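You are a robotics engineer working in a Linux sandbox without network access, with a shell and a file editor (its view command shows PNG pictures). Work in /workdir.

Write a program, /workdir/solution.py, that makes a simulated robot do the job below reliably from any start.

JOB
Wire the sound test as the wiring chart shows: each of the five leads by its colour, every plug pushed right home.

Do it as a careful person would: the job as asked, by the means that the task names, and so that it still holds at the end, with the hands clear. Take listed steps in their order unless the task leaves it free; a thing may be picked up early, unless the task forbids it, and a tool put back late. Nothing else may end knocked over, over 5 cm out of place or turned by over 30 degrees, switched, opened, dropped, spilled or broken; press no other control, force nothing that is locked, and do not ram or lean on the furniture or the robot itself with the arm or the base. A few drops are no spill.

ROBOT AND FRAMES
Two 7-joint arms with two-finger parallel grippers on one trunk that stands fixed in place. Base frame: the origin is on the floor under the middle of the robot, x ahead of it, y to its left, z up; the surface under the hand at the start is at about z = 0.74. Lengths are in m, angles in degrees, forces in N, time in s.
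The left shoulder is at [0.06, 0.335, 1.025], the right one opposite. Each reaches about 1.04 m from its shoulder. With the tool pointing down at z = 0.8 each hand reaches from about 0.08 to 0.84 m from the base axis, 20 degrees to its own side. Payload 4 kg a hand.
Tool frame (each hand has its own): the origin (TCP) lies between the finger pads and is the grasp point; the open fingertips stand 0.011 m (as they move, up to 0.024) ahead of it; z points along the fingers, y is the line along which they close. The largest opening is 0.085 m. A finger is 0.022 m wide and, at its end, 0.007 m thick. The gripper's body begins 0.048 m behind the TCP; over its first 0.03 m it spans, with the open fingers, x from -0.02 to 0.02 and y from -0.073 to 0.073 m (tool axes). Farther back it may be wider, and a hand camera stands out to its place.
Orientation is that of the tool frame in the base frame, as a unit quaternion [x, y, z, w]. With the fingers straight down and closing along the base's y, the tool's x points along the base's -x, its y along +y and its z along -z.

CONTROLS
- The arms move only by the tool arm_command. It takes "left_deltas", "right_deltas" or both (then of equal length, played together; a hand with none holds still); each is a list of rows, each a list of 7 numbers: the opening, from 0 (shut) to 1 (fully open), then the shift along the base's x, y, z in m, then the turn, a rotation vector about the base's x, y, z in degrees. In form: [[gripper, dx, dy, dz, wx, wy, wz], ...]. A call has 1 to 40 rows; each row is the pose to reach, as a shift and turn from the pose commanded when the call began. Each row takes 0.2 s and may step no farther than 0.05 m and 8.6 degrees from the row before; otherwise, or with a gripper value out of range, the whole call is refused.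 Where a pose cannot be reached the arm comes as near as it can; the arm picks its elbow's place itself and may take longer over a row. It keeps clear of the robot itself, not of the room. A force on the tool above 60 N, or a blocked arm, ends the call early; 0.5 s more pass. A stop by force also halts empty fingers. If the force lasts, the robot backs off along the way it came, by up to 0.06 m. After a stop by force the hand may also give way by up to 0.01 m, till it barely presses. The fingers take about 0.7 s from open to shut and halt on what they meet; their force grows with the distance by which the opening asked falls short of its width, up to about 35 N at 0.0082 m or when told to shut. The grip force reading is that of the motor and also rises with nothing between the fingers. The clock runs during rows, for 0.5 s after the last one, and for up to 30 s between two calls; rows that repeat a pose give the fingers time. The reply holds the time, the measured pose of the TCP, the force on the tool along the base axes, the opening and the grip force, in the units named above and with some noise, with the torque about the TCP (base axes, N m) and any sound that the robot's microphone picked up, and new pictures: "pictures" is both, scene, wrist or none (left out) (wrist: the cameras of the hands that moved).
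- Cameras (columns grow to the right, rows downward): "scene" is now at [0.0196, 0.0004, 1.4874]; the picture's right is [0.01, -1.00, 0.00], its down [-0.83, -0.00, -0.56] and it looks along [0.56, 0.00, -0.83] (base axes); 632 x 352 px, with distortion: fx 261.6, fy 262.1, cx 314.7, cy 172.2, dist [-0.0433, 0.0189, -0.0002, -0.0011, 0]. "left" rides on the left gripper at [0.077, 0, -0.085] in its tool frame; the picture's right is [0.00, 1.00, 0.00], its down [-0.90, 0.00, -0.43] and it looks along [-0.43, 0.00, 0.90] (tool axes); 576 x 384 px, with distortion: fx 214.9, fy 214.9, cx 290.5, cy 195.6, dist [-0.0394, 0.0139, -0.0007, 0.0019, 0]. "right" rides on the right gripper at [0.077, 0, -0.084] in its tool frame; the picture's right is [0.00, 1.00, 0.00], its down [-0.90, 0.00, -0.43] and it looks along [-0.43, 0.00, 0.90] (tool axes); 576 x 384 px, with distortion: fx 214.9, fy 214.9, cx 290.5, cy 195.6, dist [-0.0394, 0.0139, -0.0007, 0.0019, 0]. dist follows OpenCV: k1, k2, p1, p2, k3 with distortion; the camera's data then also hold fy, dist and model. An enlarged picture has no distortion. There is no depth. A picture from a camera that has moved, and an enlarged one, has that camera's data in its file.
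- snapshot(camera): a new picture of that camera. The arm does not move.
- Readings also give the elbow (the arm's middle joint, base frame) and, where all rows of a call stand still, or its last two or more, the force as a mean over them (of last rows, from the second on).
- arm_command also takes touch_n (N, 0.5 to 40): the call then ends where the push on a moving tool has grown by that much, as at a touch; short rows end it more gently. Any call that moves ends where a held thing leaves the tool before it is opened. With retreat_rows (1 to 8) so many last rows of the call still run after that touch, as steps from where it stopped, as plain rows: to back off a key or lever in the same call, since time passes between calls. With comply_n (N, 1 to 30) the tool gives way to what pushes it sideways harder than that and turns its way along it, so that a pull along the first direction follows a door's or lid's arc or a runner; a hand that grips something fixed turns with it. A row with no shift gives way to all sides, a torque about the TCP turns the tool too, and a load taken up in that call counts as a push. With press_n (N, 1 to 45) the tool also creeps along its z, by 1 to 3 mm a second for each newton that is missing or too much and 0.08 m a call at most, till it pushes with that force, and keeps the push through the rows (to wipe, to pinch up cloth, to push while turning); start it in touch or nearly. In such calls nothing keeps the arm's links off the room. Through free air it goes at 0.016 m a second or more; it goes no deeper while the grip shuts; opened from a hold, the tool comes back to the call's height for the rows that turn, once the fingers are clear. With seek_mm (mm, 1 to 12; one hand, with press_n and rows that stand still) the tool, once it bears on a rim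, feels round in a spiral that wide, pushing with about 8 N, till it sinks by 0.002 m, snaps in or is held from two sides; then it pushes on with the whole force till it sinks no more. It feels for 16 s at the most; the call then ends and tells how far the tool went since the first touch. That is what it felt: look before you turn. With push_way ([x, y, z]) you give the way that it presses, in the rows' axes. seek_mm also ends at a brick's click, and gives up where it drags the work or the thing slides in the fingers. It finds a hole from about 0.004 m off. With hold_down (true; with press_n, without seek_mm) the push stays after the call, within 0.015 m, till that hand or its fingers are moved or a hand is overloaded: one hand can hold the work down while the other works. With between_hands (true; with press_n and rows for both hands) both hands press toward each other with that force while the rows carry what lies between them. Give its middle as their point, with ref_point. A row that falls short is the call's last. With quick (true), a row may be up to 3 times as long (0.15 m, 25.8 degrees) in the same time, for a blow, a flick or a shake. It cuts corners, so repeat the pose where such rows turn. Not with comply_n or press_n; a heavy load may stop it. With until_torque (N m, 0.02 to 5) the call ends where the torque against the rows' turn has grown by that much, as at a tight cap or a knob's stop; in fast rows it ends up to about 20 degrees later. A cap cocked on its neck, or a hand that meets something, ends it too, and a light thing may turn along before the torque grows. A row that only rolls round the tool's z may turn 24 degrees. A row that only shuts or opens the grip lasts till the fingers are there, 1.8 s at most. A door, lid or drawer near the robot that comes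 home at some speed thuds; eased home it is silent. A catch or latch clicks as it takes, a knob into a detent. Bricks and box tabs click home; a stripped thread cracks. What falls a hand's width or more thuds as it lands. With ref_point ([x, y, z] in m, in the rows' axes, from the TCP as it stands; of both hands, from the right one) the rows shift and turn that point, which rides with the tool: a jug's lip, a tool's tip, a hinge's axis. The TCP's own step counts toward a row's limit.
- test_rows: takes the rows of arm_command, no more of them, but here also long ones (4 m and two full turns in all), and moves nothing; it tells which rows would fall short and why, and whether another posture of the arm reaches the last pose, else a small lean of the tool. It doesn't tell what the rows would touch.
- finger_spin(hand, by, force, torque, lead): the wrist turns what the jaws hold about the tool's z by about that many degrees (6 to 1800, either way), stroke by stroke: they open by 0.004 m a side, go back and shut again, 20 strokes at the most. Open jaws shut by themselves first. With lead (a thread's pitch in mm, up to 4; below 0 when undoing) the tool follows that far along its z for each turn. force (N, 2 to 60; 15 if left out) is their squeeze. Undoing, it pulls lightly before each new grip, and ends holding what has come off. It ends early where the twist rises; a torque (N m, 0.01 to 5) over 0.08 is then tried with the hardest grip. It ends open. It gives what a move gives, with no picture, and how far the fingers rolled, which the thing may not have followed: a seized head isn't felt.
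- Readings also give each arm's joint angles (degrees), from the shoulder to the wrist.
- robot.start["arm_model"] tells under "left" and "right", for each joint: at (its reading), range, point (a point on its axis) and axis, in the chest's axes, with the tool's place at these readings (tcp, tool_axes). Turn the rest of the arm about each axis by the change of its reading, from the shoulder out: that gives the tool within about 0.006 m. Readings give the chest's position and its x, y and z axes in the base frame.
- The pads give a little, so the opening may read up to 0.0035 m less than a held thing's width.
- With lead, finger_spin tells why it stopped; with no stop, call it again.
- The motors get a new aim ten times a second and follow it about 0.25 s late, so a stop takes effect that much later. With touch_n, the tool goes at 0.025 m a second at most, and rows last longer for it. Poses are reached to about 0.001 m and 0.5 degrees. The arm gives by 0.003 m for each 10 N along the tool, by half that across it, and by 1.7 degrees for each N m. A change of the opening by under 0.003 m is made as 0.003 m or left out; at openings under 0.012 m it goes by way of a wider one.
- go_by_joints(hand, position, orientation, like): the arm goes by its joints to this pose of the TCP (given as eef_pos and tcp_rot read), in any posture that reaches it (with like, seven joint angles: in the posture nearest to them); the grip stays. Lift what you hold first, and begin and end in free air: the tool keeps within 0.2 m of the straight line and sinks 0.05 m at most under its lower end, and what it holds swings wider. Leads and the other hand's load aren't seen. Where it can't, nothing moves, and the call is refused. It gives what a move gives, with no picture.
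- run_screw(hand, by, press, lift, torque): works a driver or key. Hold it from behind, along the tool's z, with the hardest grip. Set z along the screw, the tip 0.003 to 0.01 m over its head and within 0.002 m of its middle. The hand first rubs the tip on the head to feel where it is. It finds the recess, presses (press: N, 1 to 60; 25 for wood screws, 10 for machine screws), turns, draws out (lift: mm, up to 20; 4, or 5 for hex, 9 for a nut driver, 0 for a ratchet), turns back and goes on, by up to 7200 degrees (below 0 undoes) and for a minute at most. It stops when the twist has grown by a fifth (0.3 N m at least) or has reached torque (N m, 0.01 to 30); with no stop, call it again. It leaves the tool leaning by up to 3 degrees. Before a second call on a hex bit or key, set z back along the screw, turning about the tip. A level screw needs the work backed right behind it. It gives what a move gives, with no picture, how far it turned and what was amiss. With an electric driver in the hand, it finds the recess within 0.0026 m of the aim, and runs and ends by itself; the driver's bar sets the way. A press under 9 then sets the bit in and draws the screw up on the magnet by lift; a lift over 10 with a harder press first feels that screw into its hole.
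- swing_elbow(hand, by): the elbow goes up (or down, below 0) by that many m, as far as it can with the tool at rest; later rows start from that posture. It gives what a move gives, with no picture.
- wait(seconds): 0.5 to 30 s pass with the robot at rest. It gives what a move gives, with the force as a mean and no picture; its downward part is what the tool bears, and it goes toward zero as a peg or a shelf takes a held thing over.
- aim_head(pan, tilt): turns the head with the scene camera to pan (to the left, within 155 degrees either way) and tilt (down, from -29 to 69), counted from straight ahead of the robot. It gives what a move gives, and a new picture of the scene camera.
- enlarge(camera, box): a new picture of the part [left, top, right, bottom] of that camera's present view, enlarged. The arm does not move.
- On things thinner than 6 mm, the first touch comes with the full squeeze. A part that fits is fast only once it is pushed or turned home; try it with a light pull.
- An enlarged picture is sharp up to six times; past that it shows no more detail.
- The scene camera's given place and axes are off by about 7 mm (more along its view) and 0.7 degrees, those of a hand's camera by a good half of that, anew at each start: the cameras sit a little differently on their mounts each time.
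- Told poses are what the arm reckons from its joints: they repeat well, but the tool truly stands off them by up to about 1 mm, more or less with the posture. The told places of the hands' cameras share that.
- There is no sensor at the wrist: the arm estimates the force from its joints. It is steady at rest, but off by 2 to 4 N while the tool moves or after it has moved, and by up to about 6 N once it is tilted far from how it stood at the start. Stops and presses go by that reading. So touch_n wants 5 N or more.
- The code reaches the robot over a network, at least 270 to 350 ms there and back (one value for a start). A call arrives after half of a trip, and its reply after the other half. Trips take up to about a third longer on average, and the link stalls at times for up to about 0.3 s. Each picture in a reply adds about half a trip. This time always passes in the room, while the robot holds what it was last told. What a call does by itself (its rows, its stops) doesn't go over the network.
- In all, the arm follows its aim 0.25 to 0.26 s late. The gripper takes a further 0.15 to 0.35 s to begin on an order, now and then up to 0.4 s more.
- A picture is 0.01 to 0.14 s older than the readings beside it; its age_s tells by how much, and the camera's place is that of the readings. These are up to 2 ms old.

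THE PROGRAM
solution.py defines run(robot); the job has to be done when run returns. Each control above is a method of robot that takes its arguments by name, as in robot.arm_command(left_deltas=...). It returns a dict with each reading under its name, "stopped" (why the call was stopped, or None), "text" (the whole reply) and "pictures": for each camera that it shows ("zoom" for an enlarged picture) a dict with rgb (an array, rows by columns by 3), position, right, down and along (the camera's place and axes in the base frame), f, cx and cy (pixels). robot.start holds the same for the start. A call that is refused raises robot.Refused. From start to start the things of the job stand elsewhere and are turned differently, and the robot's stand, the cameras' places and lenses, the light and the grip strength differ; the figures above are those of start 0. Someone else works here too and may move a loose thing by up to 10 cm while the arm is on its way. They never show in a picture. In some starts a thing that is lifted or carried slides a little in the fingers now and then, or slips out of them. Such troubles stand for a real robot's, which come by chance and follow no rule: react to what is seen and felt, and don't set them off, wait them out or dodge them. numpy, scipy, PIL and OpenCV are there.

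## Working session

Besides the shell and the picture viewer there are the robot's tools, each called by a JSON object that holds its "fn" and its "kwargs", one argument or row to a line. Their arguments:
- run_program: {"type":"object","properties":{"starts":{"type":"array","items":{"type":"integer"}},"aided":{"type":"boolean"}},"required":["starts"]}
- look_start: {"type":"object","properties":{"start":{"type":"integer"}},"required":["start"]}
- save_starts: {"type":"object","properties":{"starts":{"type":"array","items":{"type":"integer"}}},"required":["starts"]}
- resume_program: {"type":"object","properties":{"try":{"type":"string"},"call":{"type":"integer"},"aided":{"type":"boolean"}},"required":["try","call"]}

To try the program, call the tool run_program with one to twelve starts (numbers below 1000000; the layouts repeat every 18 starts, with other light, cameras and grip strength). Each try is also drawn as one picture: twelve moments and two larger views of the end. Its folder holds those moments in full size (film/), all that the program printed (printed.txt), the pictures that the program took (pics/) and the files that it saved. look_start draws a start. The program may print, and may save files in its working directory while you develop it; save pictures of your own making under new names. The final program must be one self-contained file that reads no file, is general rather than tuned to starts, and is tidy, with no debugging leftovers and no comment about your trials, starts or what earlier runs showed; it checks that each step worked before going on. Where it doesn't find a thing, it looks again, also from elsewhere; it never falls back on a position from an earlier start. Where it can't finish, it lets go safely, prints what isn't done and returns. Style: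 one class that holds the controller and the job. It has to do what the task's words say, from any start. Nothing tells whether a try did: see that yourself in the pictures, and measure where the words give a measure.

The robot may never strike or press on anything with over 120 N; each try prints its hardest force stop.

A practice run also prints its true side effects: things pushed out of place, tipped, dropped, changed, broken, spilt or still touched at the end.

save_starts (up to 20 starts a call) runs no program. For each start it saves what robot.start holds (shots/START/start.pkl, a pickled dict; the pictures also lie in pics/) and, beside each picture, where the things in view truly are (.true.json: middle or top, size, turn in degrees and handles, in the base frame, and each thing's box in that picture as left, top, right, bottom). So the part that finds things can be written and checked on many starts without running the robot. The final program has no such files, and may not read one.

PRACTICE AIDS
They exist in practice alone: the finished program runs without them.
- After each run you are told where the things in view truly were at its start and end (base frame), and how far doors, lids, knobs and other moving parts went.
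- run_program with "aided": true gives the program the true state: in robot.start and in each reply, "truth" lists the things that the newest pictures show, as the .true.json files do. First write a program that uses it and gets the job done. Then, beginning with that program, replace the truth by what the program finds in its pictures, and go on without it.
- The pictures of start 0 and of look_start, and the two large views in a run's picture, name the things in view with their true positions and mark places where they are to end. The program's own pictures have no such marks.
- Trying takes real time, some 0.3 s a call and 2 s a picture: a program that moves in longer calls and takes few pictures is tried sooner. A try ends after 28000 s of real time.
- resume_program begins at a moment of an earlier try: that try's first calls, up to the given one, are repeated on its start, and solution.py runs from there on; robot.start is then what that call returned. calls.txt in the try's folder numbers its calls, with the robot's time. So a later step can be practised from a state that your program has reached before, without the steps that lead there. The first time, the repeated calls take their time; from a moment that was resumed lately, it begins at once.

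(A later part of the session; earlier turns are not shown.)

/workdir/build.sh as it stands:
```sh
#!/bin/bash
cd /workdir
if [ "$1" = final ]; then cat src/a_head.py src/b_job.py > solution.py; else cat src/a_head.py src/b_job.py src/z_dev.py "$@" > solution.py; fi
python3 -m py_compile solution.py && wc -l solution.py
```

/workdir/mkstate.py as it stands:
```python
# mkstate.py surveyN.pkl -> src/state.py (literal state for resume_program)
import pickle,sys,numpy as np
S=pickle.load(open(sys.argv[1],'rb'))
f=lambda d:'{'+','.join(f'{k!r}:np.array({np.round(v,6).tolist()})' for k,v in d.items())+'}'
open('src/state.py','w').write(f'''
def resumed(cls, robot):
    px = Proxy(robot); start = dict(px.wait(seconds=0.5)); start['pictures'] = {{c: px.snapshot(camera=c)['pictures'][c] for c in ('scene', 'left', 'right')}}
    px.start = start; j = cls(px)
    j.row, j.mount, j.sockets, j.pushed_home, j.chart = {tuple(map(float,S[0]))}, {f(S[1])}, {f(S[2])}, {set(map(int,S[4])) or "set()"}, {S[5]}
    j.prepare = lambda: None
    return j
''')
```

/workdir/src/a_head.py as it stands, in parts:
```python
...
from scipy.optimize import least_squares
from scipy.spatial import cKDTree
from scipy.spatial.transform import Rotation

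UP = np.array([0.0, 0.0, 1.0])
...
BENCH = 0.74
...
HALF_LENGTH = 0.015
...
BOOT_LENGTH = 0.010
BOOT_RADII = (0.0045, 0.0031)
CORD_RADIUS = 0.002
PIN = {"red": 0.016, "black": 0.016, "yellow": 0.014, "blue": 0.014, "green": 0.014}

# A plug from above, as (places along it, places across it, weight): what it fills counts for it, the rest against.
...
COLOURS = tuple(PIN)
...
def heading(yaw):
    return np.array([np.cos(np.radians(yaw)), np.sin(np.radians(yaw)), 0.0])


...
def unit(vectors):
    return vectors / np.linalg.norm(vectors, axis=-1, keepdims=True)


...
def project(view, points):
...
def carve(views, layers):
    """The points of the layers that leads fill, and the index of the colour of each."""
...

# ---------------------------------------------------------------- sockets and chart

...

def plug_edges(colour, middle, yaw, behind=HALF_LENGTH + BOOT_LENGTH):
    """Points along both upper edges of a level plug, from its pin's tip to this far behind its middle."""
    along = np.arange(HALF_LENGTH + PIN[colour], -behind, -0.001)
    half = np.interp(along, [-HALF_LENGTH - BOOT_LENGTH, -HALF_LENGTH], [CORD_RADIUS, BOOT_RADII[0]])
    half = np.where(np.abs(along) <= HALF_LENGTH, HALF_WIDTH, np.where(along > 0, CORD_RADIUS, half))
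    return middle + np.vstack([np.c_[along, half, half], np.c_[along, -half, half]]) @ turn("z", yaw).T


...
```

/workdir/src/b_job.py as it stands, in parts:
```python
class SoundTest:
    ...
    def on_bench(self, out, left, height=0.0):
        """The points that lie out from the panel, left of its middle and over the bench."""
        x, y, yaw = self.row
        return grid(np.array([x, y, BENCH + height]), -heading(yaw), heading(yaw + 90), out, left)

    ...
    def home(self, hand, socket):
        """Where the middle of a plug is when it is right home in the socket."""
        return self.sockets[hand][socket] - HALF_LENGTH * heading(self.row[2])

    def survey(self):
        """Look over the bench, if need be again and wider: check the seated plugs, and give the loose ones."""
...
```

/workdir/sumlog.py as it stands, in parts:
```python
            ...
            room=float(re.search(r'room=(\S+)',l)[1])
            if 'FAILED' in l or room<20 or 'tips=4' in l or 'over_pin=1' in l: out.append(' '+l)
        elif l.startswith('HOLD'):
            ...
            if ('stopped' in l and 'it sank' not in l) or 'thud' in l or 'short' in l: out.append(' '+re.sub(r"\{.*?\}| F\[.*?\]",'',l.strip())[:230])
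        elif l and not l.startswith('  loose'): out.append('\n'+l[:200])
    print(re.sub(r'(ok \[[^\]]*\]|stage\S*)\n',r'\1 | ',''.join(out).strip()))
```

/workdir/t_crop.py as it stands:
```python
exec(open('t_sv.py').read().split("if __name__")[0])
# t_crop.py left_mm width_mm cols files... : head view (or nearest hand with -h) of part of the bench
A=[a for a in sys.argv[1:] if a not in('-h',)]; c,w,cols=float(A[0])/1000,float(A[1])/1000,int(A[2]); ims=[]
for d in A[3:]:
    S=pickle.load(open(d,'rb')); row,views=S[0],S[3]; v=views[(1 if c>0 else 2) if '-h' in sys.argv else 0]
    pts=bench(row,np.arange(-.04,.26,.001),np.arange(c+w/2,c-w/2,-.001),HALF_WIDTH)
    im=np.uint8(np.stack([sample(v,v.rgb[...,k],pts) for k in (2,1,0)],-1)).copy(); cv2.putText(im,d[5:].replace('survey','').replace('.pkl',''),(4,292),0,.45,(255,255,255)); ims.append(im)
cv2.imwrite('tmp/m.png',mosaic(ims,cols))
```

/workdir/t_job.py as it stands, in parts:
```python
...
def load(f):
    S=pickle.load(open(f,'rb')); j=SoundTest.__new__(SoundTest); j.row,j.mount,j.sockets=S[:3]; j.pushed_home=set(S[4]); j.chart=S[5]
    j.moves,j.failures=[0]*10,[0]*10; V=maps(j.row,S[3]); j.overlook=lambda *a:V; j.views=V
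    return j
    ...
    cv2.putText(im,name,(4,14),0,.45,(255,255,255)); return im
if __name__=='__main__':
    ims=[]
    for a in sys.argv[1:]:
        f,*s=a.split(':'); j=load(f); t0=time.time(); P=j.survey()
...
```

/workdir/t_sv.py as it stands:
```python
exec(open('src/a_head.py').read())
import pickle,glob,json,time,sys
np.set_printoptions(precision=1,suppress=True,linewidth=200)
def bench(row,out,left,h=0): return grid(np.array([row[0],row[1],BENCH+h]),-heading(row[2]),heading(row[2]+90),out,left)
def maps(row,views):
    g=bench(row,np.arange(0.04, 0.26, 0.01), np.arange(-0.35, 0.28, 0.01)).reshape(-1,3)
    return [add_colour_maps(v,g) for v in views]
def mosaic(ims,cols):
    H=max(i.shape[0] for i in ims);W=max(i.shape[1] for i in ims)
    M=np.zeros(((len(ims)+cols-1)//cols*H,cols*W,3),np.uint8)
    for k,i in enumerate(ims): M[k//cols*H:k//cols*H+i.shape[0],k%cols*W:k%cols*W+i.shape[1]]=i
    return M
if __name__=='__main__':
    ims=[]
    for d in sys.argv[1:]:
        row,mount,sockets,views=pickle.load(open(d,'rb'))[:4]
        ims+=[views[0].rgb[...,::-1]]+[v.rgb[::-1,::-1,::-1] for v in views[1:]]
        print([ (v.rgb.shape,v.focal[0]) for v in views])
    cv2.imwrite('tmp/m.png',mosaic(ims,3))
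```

View /workdir/tmp/m.png

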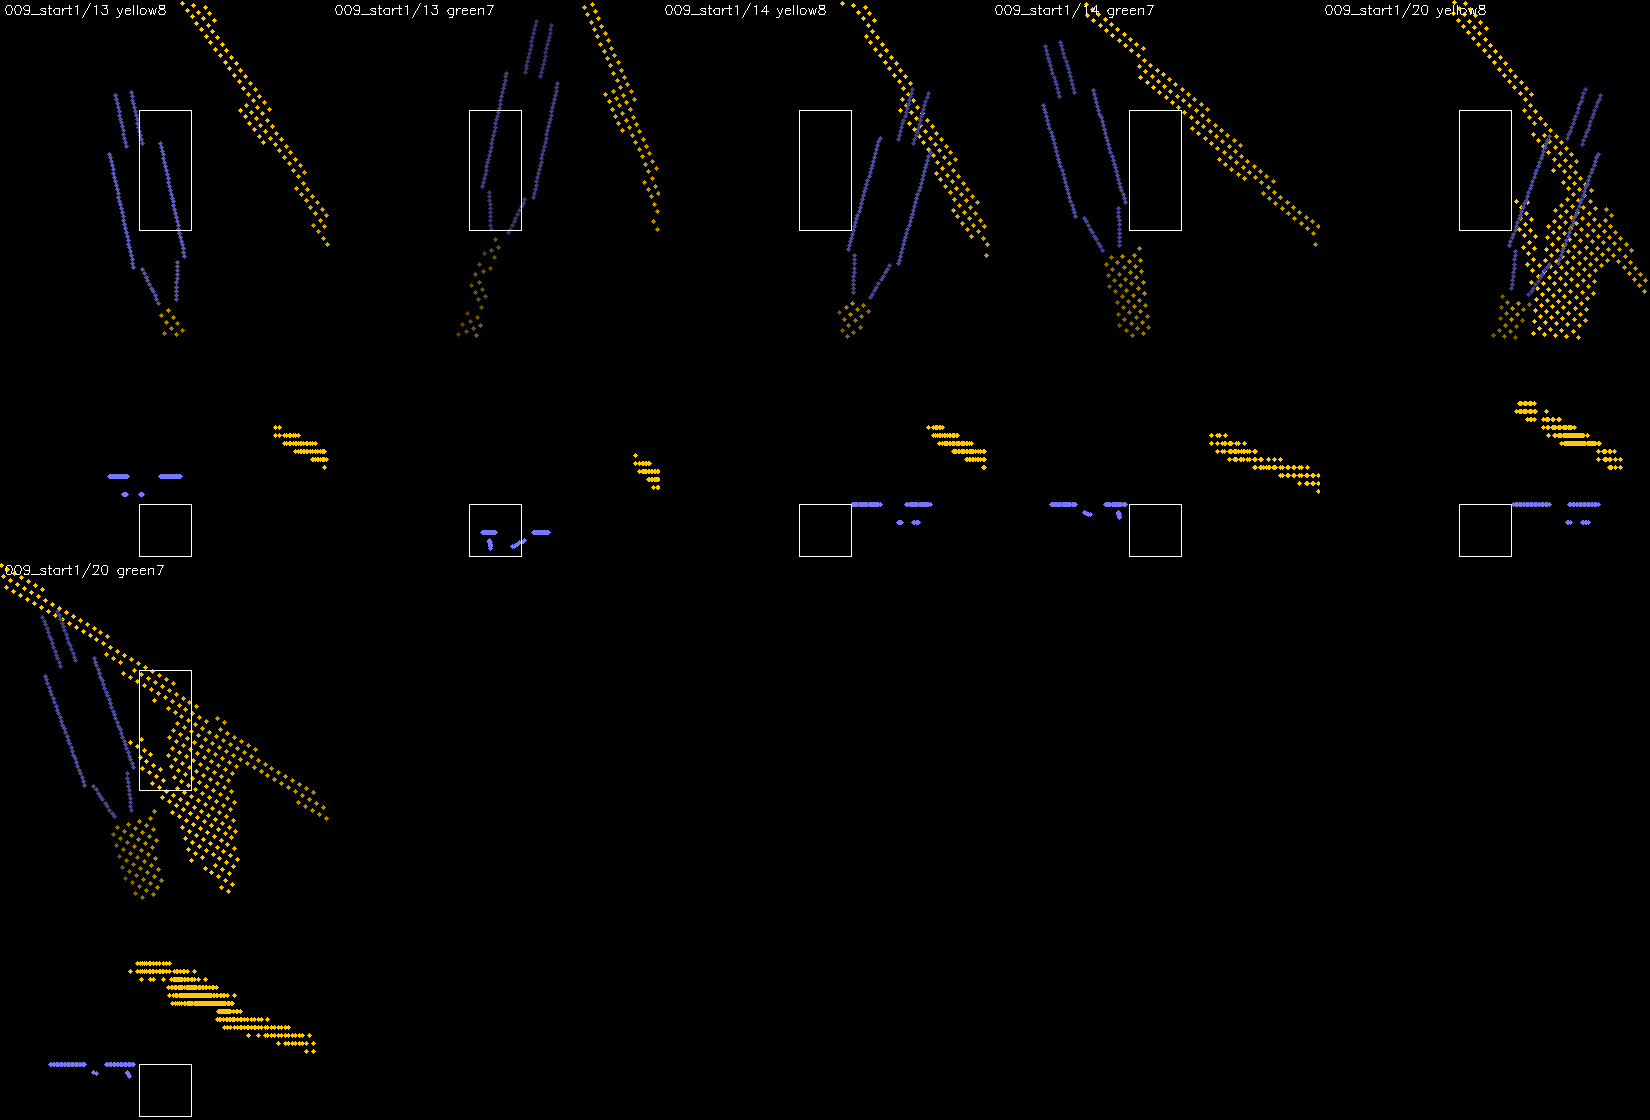

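```bash
cd /workdir && python3 - <<'E'
s=open('src/a_head.py').read()
s=s.replace("def plug_edges(colour, middle, yaw, behind=HALF_LENGTH + BOOT_LENGTH):","def plug_edges(colour, middle, yaw, behind=0.045):")
open('src/a_head.py','w').write(s)
s=open('sumlog.py').read()
s=s.replace("if 'FAILED' in l or room<20 or 'tips=4' in l or 'over_pin=1' in l: out.append(' '+l)","if 'FAILED' in l or 'entry=None' not in l or 'seats=False' in l or 'PINNED' in l: out.append(' '+l.replace('seats=True ','').replace(' offset=0.0',''))")
s=s.replace("elif l and not l.startswith('  loose'): out.append('\\n'+l[:200])","elif l and not l.startswith('  loose'): out.append(' '+l[:200])")
s=s.replace("""out.append(' '+re.sub(r"\\{.*?\\}| F\\[.*?\\]",'',l.strip())[:230])""","""out.append(' '+re.sub(r"\\{.*?\\}| F\\[.*?\\]|arm_command| t=\\S+|stopped in |the force on the tool changed.*",'',l.strip())[:200])""")
open('sumlog.py','w').write(s)
E
python3 mkstate.py runs/009_start1/survey14.pkl; echo 'def run(robot): go(resumed(Dev, robot))' > src/y_res.py; ./build.sh src/y_dev.py src/state.py src/y_res.py
```

```text
1154 solution.py
```

{"fn": "resume_program", "kwargs": {
  "try": "009_start1",
  "call": 221,
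  "aided": true
}}

```text
start 1: the program ran to its end; ended at 525 s after 56 calls; force stops 0; side effects: none; picture: runs/012_start1/film.png
truly, at the start (base frame, m): red lead middle [0.43, 0.072, 0.743]; red plug middle [0.554, 0.096, 0.747], turned -91.0 degrees; red plug middle [0.553, 0.042, 0.747], turned -91.0 degrees; black lead middle [0.409, 0.232, 0.743]; black plug middle [0.534, 0.253, 0.747], turned -93.0 degrees; black plug middle [0.531, 0.199, 0.747], turned -93.0 degrees; yellow lead middle [0.398, -0.184, 0.744]; yellow plug middle [0.505, -0.123, 0.747], turned -71.0 degrees; yellow plug middle [0.522, -0.164, 0.747], turned -73.0 degrees; blue lead middle [0.393, -0.007, 0.743]; blue plug middle [0.518, -0.019, 0.747], turned -108.0 degrees; blue plug middle [0.502, -0.07, 0.747], turned -108.0 degrees; green lead middle [0.397, -0.235, 0.743]; green plug middle [0.522, -0.22, 0.747], turned -96.0 degrees; green plug middle [0.516, -0.274, 0.747], turned -96.0 degrees; pressure peg middle [0.484, -0.5, 0.769], turned -90.0 degrees
truly, at the end (base frame, m): red lead middle [0.494, 0.132, 0.761]; red plug middle [0.61, 0.22, 0.78], turned -90.0 degrees; red plug middle [0.61, 0.045, 0.78], turned -90.0 degrees; black lead middle [0.489, 0.129, 0.76]; black plug middle [0.61, 0.17, 0.78], turned -90.0 degrees; black plug middle [0.61, 0.095, 0.78], turned -90.0 degrees; yellow lead middle [0.496, -0.096, 0.763]; yellow plug middle [0.609, -0.005, 0.78], turned -90.0 degrees; yellow plug middle [0.602, -0.191, 0.755], turned -106.0 degrees; blue lead middle [0.489, -0.08, 0.759]; blue plug middle [0.609, -0.055, 0.78], turned -90.0 degrees; blue plug middle [0.609, -0.127, 0.78], turned -90.0 degrees; green lead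 middle [0.494, -0.228, 0.762]; green plug middle [0.609, -0.177, 0.78], turned -90.0 degrees; green plug middle [0.609, -0.31, 0.78], turned -90.0 degrees; pressure peg middle [0.484, -0.5, 0.769], turned -90.0 degrees
Not finished: no loose plug is to be seen. Sockets not wired, counted from the left: [9]
wired 9 rounds 5 real 145
```

```bash
cd /workdir && python3 sumlog.py runs/012_start1; grep loose runs/012_start1/log.txt; python3 t_crop.py -230 260 6 $(ls -v runs/012_start1/survey*.pkl | head -12)
```

```text
== runs/012_start1
1:yellow8 PICK right ok shift=28 yaw=-35 seats=False offset=2.0 gap=22.0 entry=0.0 spare=3.5 room=-7.3 tips=1.5  DRAW [28. 28.  0.] gap 0.0033
2:green7 PICK right ok shift=2 yaw=-66 offset=2.0 gap=22.0 entry=3.0 spare=18.2 room=-10.5 tips=4.8 PINNED ok [2. 0.5 1.4]
  loose: yellow8(81,-258,-36 0.93 COVERED HEMMED) green7(96,-267,-52 0.84 COVERED HEMMED)
  loose: yellow8(56,-233,-24 0.86) green7(90,-262,-68 0.94 COVERED)
```

View /workdir/tmp/m.png

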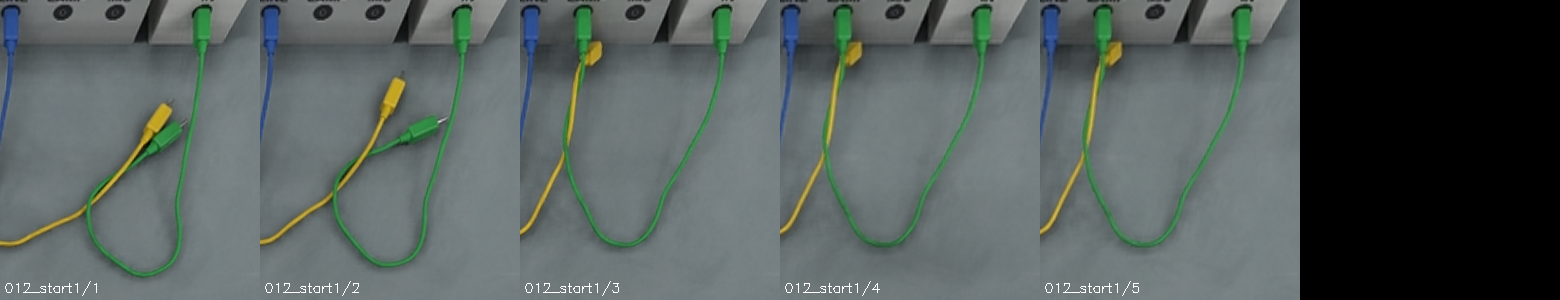

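```bash
cd /workdir
python3 - <<'E'
s=open('src/a_head.py').read()
s=s.replace("from scipy.spatial import cKDTree\n","from scipy.sparse.csgraph import dijkstra\nfrom scipy.spatial import cKDTree\n")
s=s.replace('''# ---------------------------------------------------------------- sockets and chart''','''def trace_cord(points, start):
    """Follow a cord through its points from start to its far end; gives places along it, TRACE_STEP apart."""
    nodes = np.vstack([start, np.unique(np.round(points / 0.004), axis=0) * 0.004])
    tree = cKDTree(nodes)
    lengths, before = dijkstra(tree.sparse_distance_matrix(tree, 0.025).tocsr(), indices=0, return_predecessors=True)
    path = [np.argmax(np.where(np.isfinite(lengths), lengths, 0))]
    while path[0]:
        path.insert(0, before[path[0]])
    runs = np.arange(0, lengths[path[-1]] + 1e-6, TRACE_STEP)
    places = np.stack([np.interp(runs, lengths[path], nodes[path, k]) for k in range(3)], 1)
    for _ in range(2):
        for place, near in zip(places, cKDTree(points).query_ball_point(places, 0.006)):
            place[:] = points[near].mean(0) if len(near) > 5 else place
    return places


def lies_under(plug, other):
    """Whether the other plug's cord crosses over this one's, so near to both that lifting this one would hoist it."""
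    mine, theirs = plug.tail[:int(0.14 / TRACE_STEP)], other.tail[:int(0.16 / TRACE_STEP)]
    apart = np.linalg.norm(mine[:, None, :2] - theirs[:, :2], axis=2).min(1)
    if plug.colour == other.colour or apart.min() > 0.004:
        return False
    first = np.argmax(apart <= 0.004)
    crossing = mine[first + apart[first:first + 5].argmin(), :2]
    weights = [(p.lead[np.linalg.norm(p.lead[:, :2] - crossing, axis=1) < 0.004, 2] - BENCH).sum() for p in (plug, other)]
    return weights[1] > weights[0]


# ---------------------------------------------------------------- sockets and chart''')
s=s.replace("CORD_RADIUS = 0.002\n","CORD_RADIUS = 0.002\nTRACE_STEP = 0.004\n")
open('src/a_head.py','w').write(s)
E
cat > t_tail.py <<'E'
exec(open('t_job.py').read().split("if __name__=='__main__':\n    ims=[]\n    for a")[0])
ims=[]
for f in sys.argv[1:]:
    j=load(f); P=j.survey(); area=j.on_bench(np.arange(0.008, .27, 0.002), np.arange(-.42, 0.32, 0.002))
    cloud,colours=carve(j.views,(area+h*UP for h in np.arange(0.002, 0.058, 0.002)))
    for p in P: p.lead=cloud[colours==COLOURS.index(p.colour)]; p.tail=trace_cord(p.lead,p.middle-.02*heading(p.yaw))
    U=[f'{p.colour}{p.socket}<{q.colour}{q.socket}' for p in P for q in P if lies_under(p,q)]; print(f[5:],U)
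    v=j.views[0]; im=v.rgb[...,::-1].copy()
    for p in P:
        for u in project(v,p.tail[:40]): cv2.circle(im,tuple(u.round().astype(int)),0,(255,255,255),-1)
    cv2.putText(im,f[5:]+' '+' '.join(U),(4,14),0,.5,(0,255,255)); ims.append(im)
cv2.imwrite('tmp/m.png',mosaic(ims,3))
E
python3 t_tail.py runs/009_start1/survey{1,9,11}.pkl runs/012_start1/survey{1,2}.pkl runs/009_start3/survey{1,8,11,13}.pkl runs/009_start2/survey{1,4,6}.pkl
```

```text
009_start1/survey1.pkl ['green7<yellow4']
009_start1/survey9.pkl ['green7<yellow8']
009_start1/survey11.pkl ['green7<yellow8']
012_start1/survey1.pkl ['green7<yellow8']
012_start1/survey2.pkl []
009_start3/survey1.pkl []
009_start3/survey8.pkl ['yellow4<blue6']
009_start3/survey11.pkl []
009_start3/survey13.pkl ['black1<red0']
009_start2/survey1.pkl ['yellow4<blue6']
009_start2/survey4.pkl []
009_start2/survey6.pkl []
```

View /workdir/tmp/m.png

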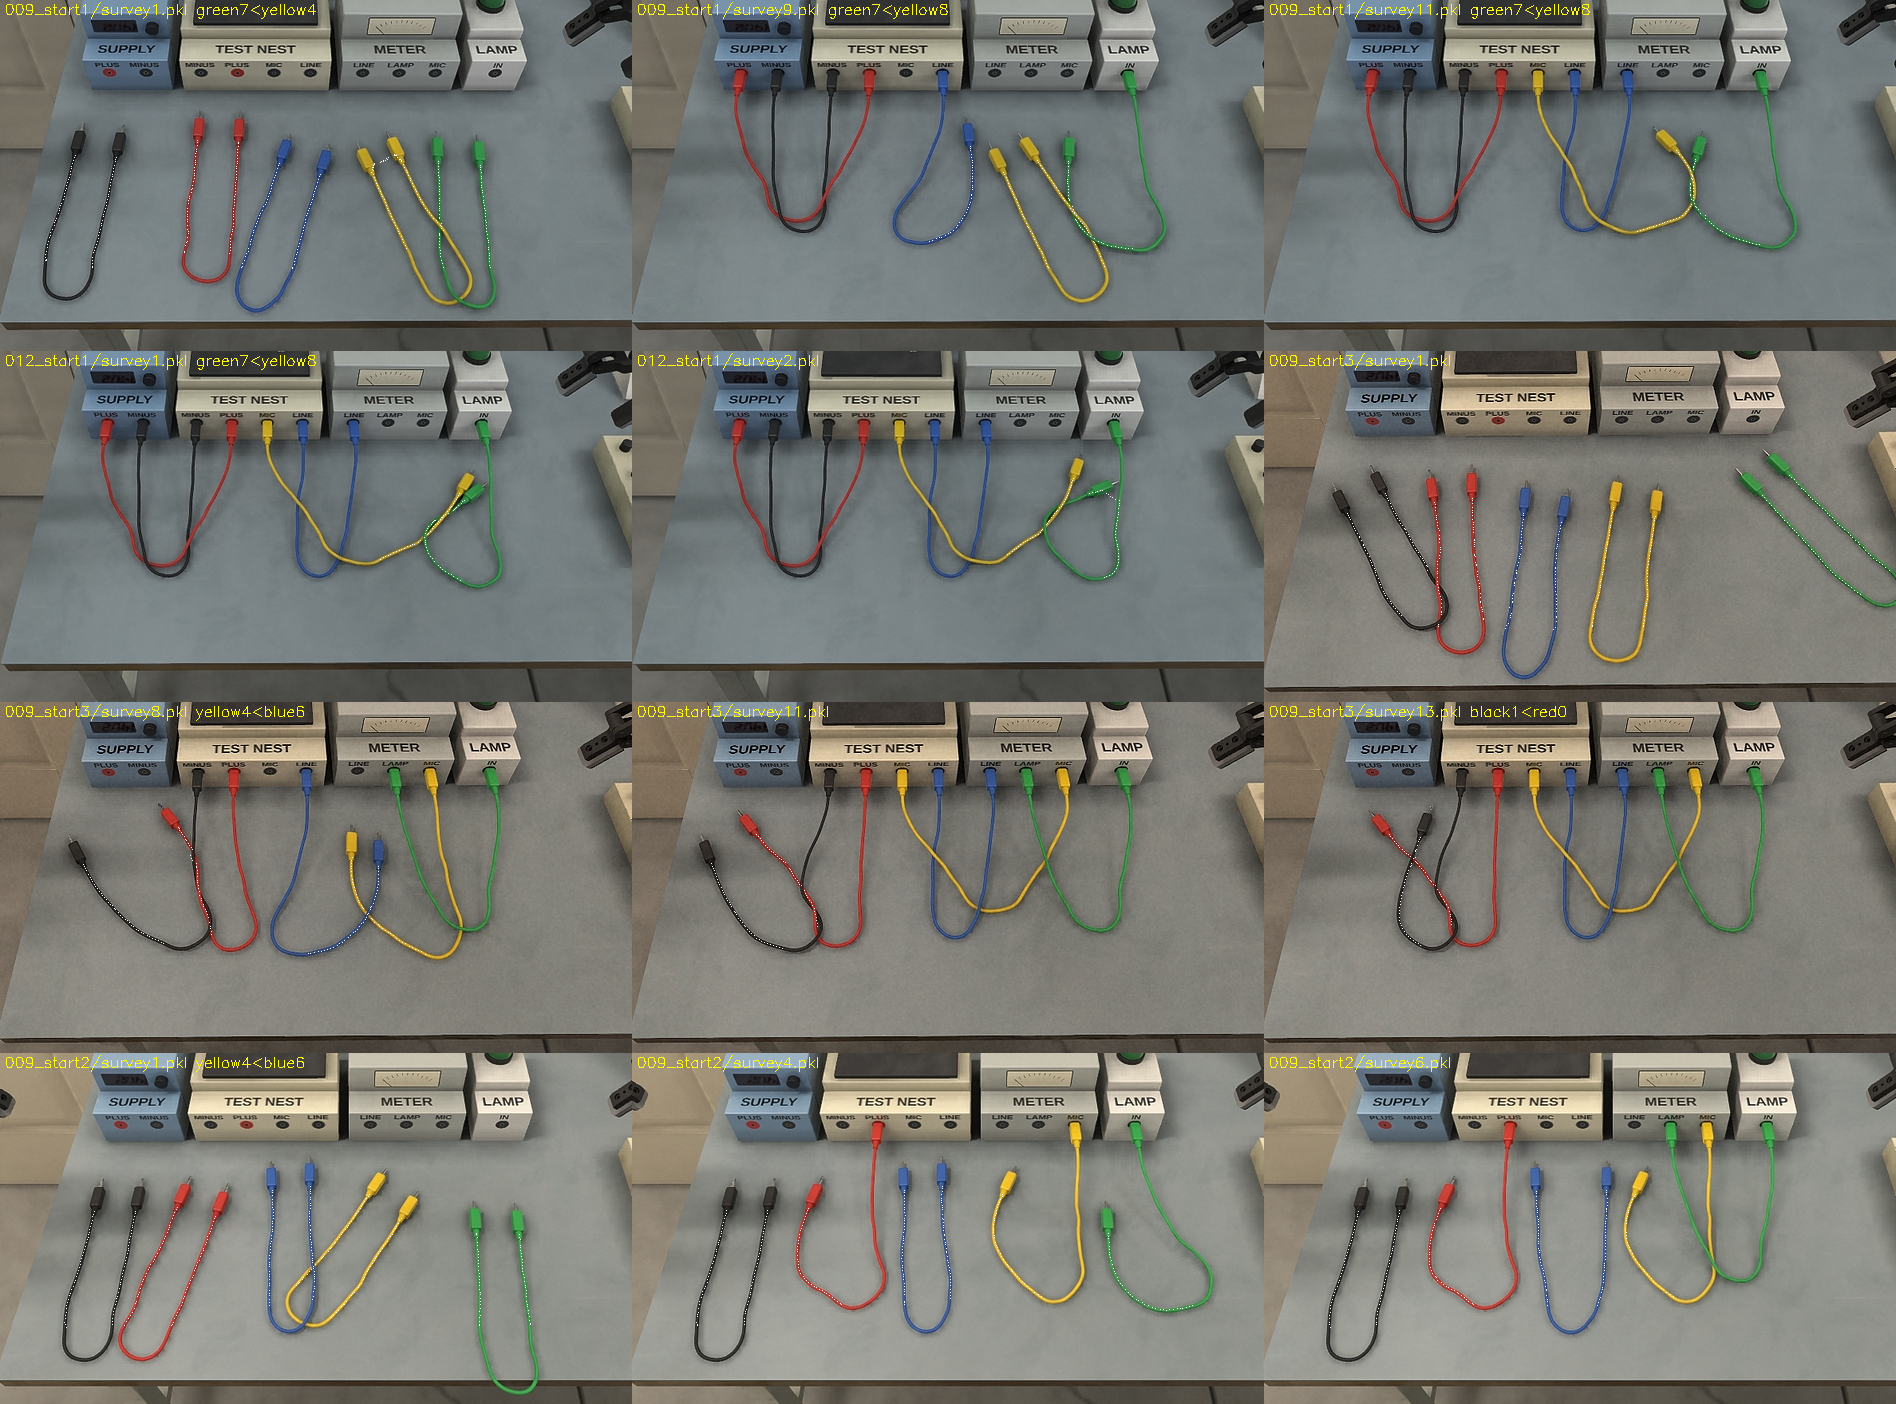

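```bash
cd /workdir && python3 - <<'E'
s=open('src/a_head.py').read()
s=s.replace("from scipy.sparse.csgraph import dijkstra\n","")
old=s[s.index("def trace_cord"):s.index("def lies_under")]
s=s.replace(old,'''def trace_cord(points, start, direction):
    """Follow a cord through its points from start on, across short gaps; gives places along it, TRACE_STEP apart."""
    places = [start]
    while len(places) * TRACE_STEP < 0.55:
        distances = np.linalg.norm(points - places[-1], axis=1)
        in_line = (points - places[-1]) @ direction / (distances + 1e-9)
        for steps in range(2, 13):
            ahead = (np.abs(distances - steps * TRACE_STEP) < 0.003) & (in_line > 0.65)
            if ahead.sum() > 3:
                break
        else:
            break
        way = unit(np.average(points[ahead], 0, np.exp(in_line[ahead] * 4)) - places[-1])
        places += [places[-1] + way * TRACE_STEP * k for k in range(1, steps + 1)]
        direction = unit(direction + 1.5 * way)
    return np.array(places)


''')
open('src/a_head.py','w').write(s)
s=open('t_tail.py').read().replace("p.middle-.02*heading(p.yaw))","p.middle-.02*heading(p.yaw),-heading(p.yaw))")
s=s.replace("print(f[5:],U)","""E=[]
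    for k in j.wired:
        c=j.chart[k]
        if sum(j.chart[i]==c for i in j.wired)==1:
            T=trace_cord(cloud[colours==COLOURS.index(c)],j.home('left',k)-.025*heading(0),-heading(0)); q=[p for p in P if p.colour==c]
            E.append((c,len(T)*4,int(np.linalg.norm(T[-1]-q[0].middle)*1000) if q else T[-1]*1000))
    print(f[5:],U,[e for e in E if not isinstance(e[2],int) or e[2]>25],len(E))""").replace("; E=[]","; E=[]")
open('t_tail.py','w').write(s)
E
python3 t_tail.py $(ls -v runs/009_start[13]/survey*.pkl | grep -v "start1/survey\(1[5-9]\|20\)") runs/012_start1/survey[123].pkl > tmp/a.txt & python3 t_tail.py $(ls -v runs/009_start[24]/survey*.pkl runs/008*/survey*.pkl) > tmp/b.txt; wait; cat tmp/a.txt tmp/b.txt | grep -v "\[\] \[\]"; cat tmp/a.txt tmp/b.txt | awk '{s+=$NF} END {print s}'
```

```text
009_start1/survey1.pkl ['green7<yellow8'] [] 0
009_start1/survey2.pkl ['green7<yellow8'] [] 1
009_start1/survey3.pkl ['green7<yellow8'] [] 2
009_start1/survey4.pkl ['green7<yellow8'] [] 2
009_start1/survey5.pkl ['green7<yellow8'] [] 1
009_start1/survey6.pkl ['green7<yellow8'] [] 2
009_start1/survey7.pkl ['green7<yellow8'] [] 1
009_start1/survey8.pkl ['green7<yellow8'] [] 1
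009_start1/survey9.pkl ['green7<yellow8'] [] 2
009_start1/survey10.pkl ['green7<yellow8'] [] 3
009_start1/survey11.pkl ['green7<yellow8'] [] 2
009_start1/survey12.pkl [] [('yellow', 440, array([ 556.3, -288.6,  745.3])), ('green', 536, 90)] 2
009_start1/survey13.pkl ['yellow8<green7'] [('green', 532, 90)] 2
009_start1/survey14.pkl ['green7<yellow8'] [] 2
009_start3/survey1.pkl ['black2<red0'] [] 0
009_start3/survey3.pkl ['black2<red0'] [] 2
009_start3/survey6.pkl [] [('black', 76, 157)] 3
009_start3/survey7.pkl ['yellow4<blue6'] [('black', 80, 157)] 3
009_start3/survey8.pkl ['yellow4<blue6'] [('black', 92, 157)] 4
009_start3/survey9.pkl [] [('black', 76, 156), ('blue', 208, 199)] 3
009_start3/survey10.pkl [] [('black', 88, 157)] 2
009_start3/survey11.pkl [] [('red', 236, 189)] 2
009_start3/survey13.pkl ['black1<red0'] [('black', 488, 58)] 2
009_start3/survey14.pkl [] [('black', 132, 86)] 1
009_start3/survey15.pkl [] [('black', 196, 157)] 1
012_start1/survey1.pkl ['green7<yellow8'] [] 2
012_start1/survey2.pkl ['green7<yellow8'] [] 2
012_start1/survey3.pkl [] [('yellow', 448, array([ 613.3, -204.8,  742.3]))] 1
008_start0/survey2.pkl [] [('green', 204, 160)] 1
008_start0/survey3.pkl [] [('green', 204, 160)] 1
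008_start0/survey4.pkl [] [('red', 516, 83)] 2
008_start0/survey5.pkl [] [('green', 204, 160), ('red', 516, 83)] 2
008_start0/survey6.pkl [] [('green', 284, 141), ('red', 516, 83)] 3
008_start0/survey7.pkl [] [('green', 204, 160)] 3
008_start0/survey9.pkl [] [('green', 204, 160)] 2
008_start0/survey10.pkl [] [('green', 204, 160)] 1
008_start0/survey11.pkl [] [('green', 204, 161)] 1
008_start0/survey12.pkl ['blue6<yellow8'] [('green', 204, 161)] 2
008_start0/survey13.pkl [] [('green', 196, 158)] 3
008_start0/survey14.pkl [] [('green', 284, 142)] 2
009_start2/survey1.pkl ['yellow4<blue6'] [] 0
009_start2/survey2.pkl ['yellow4<blue6'] [] 1
009_start2/survey3.pkl ['yellow4<blue6'] [] 2
009_start2/survey8.pkl [] [('blue', 508, 75)] 2
122
```

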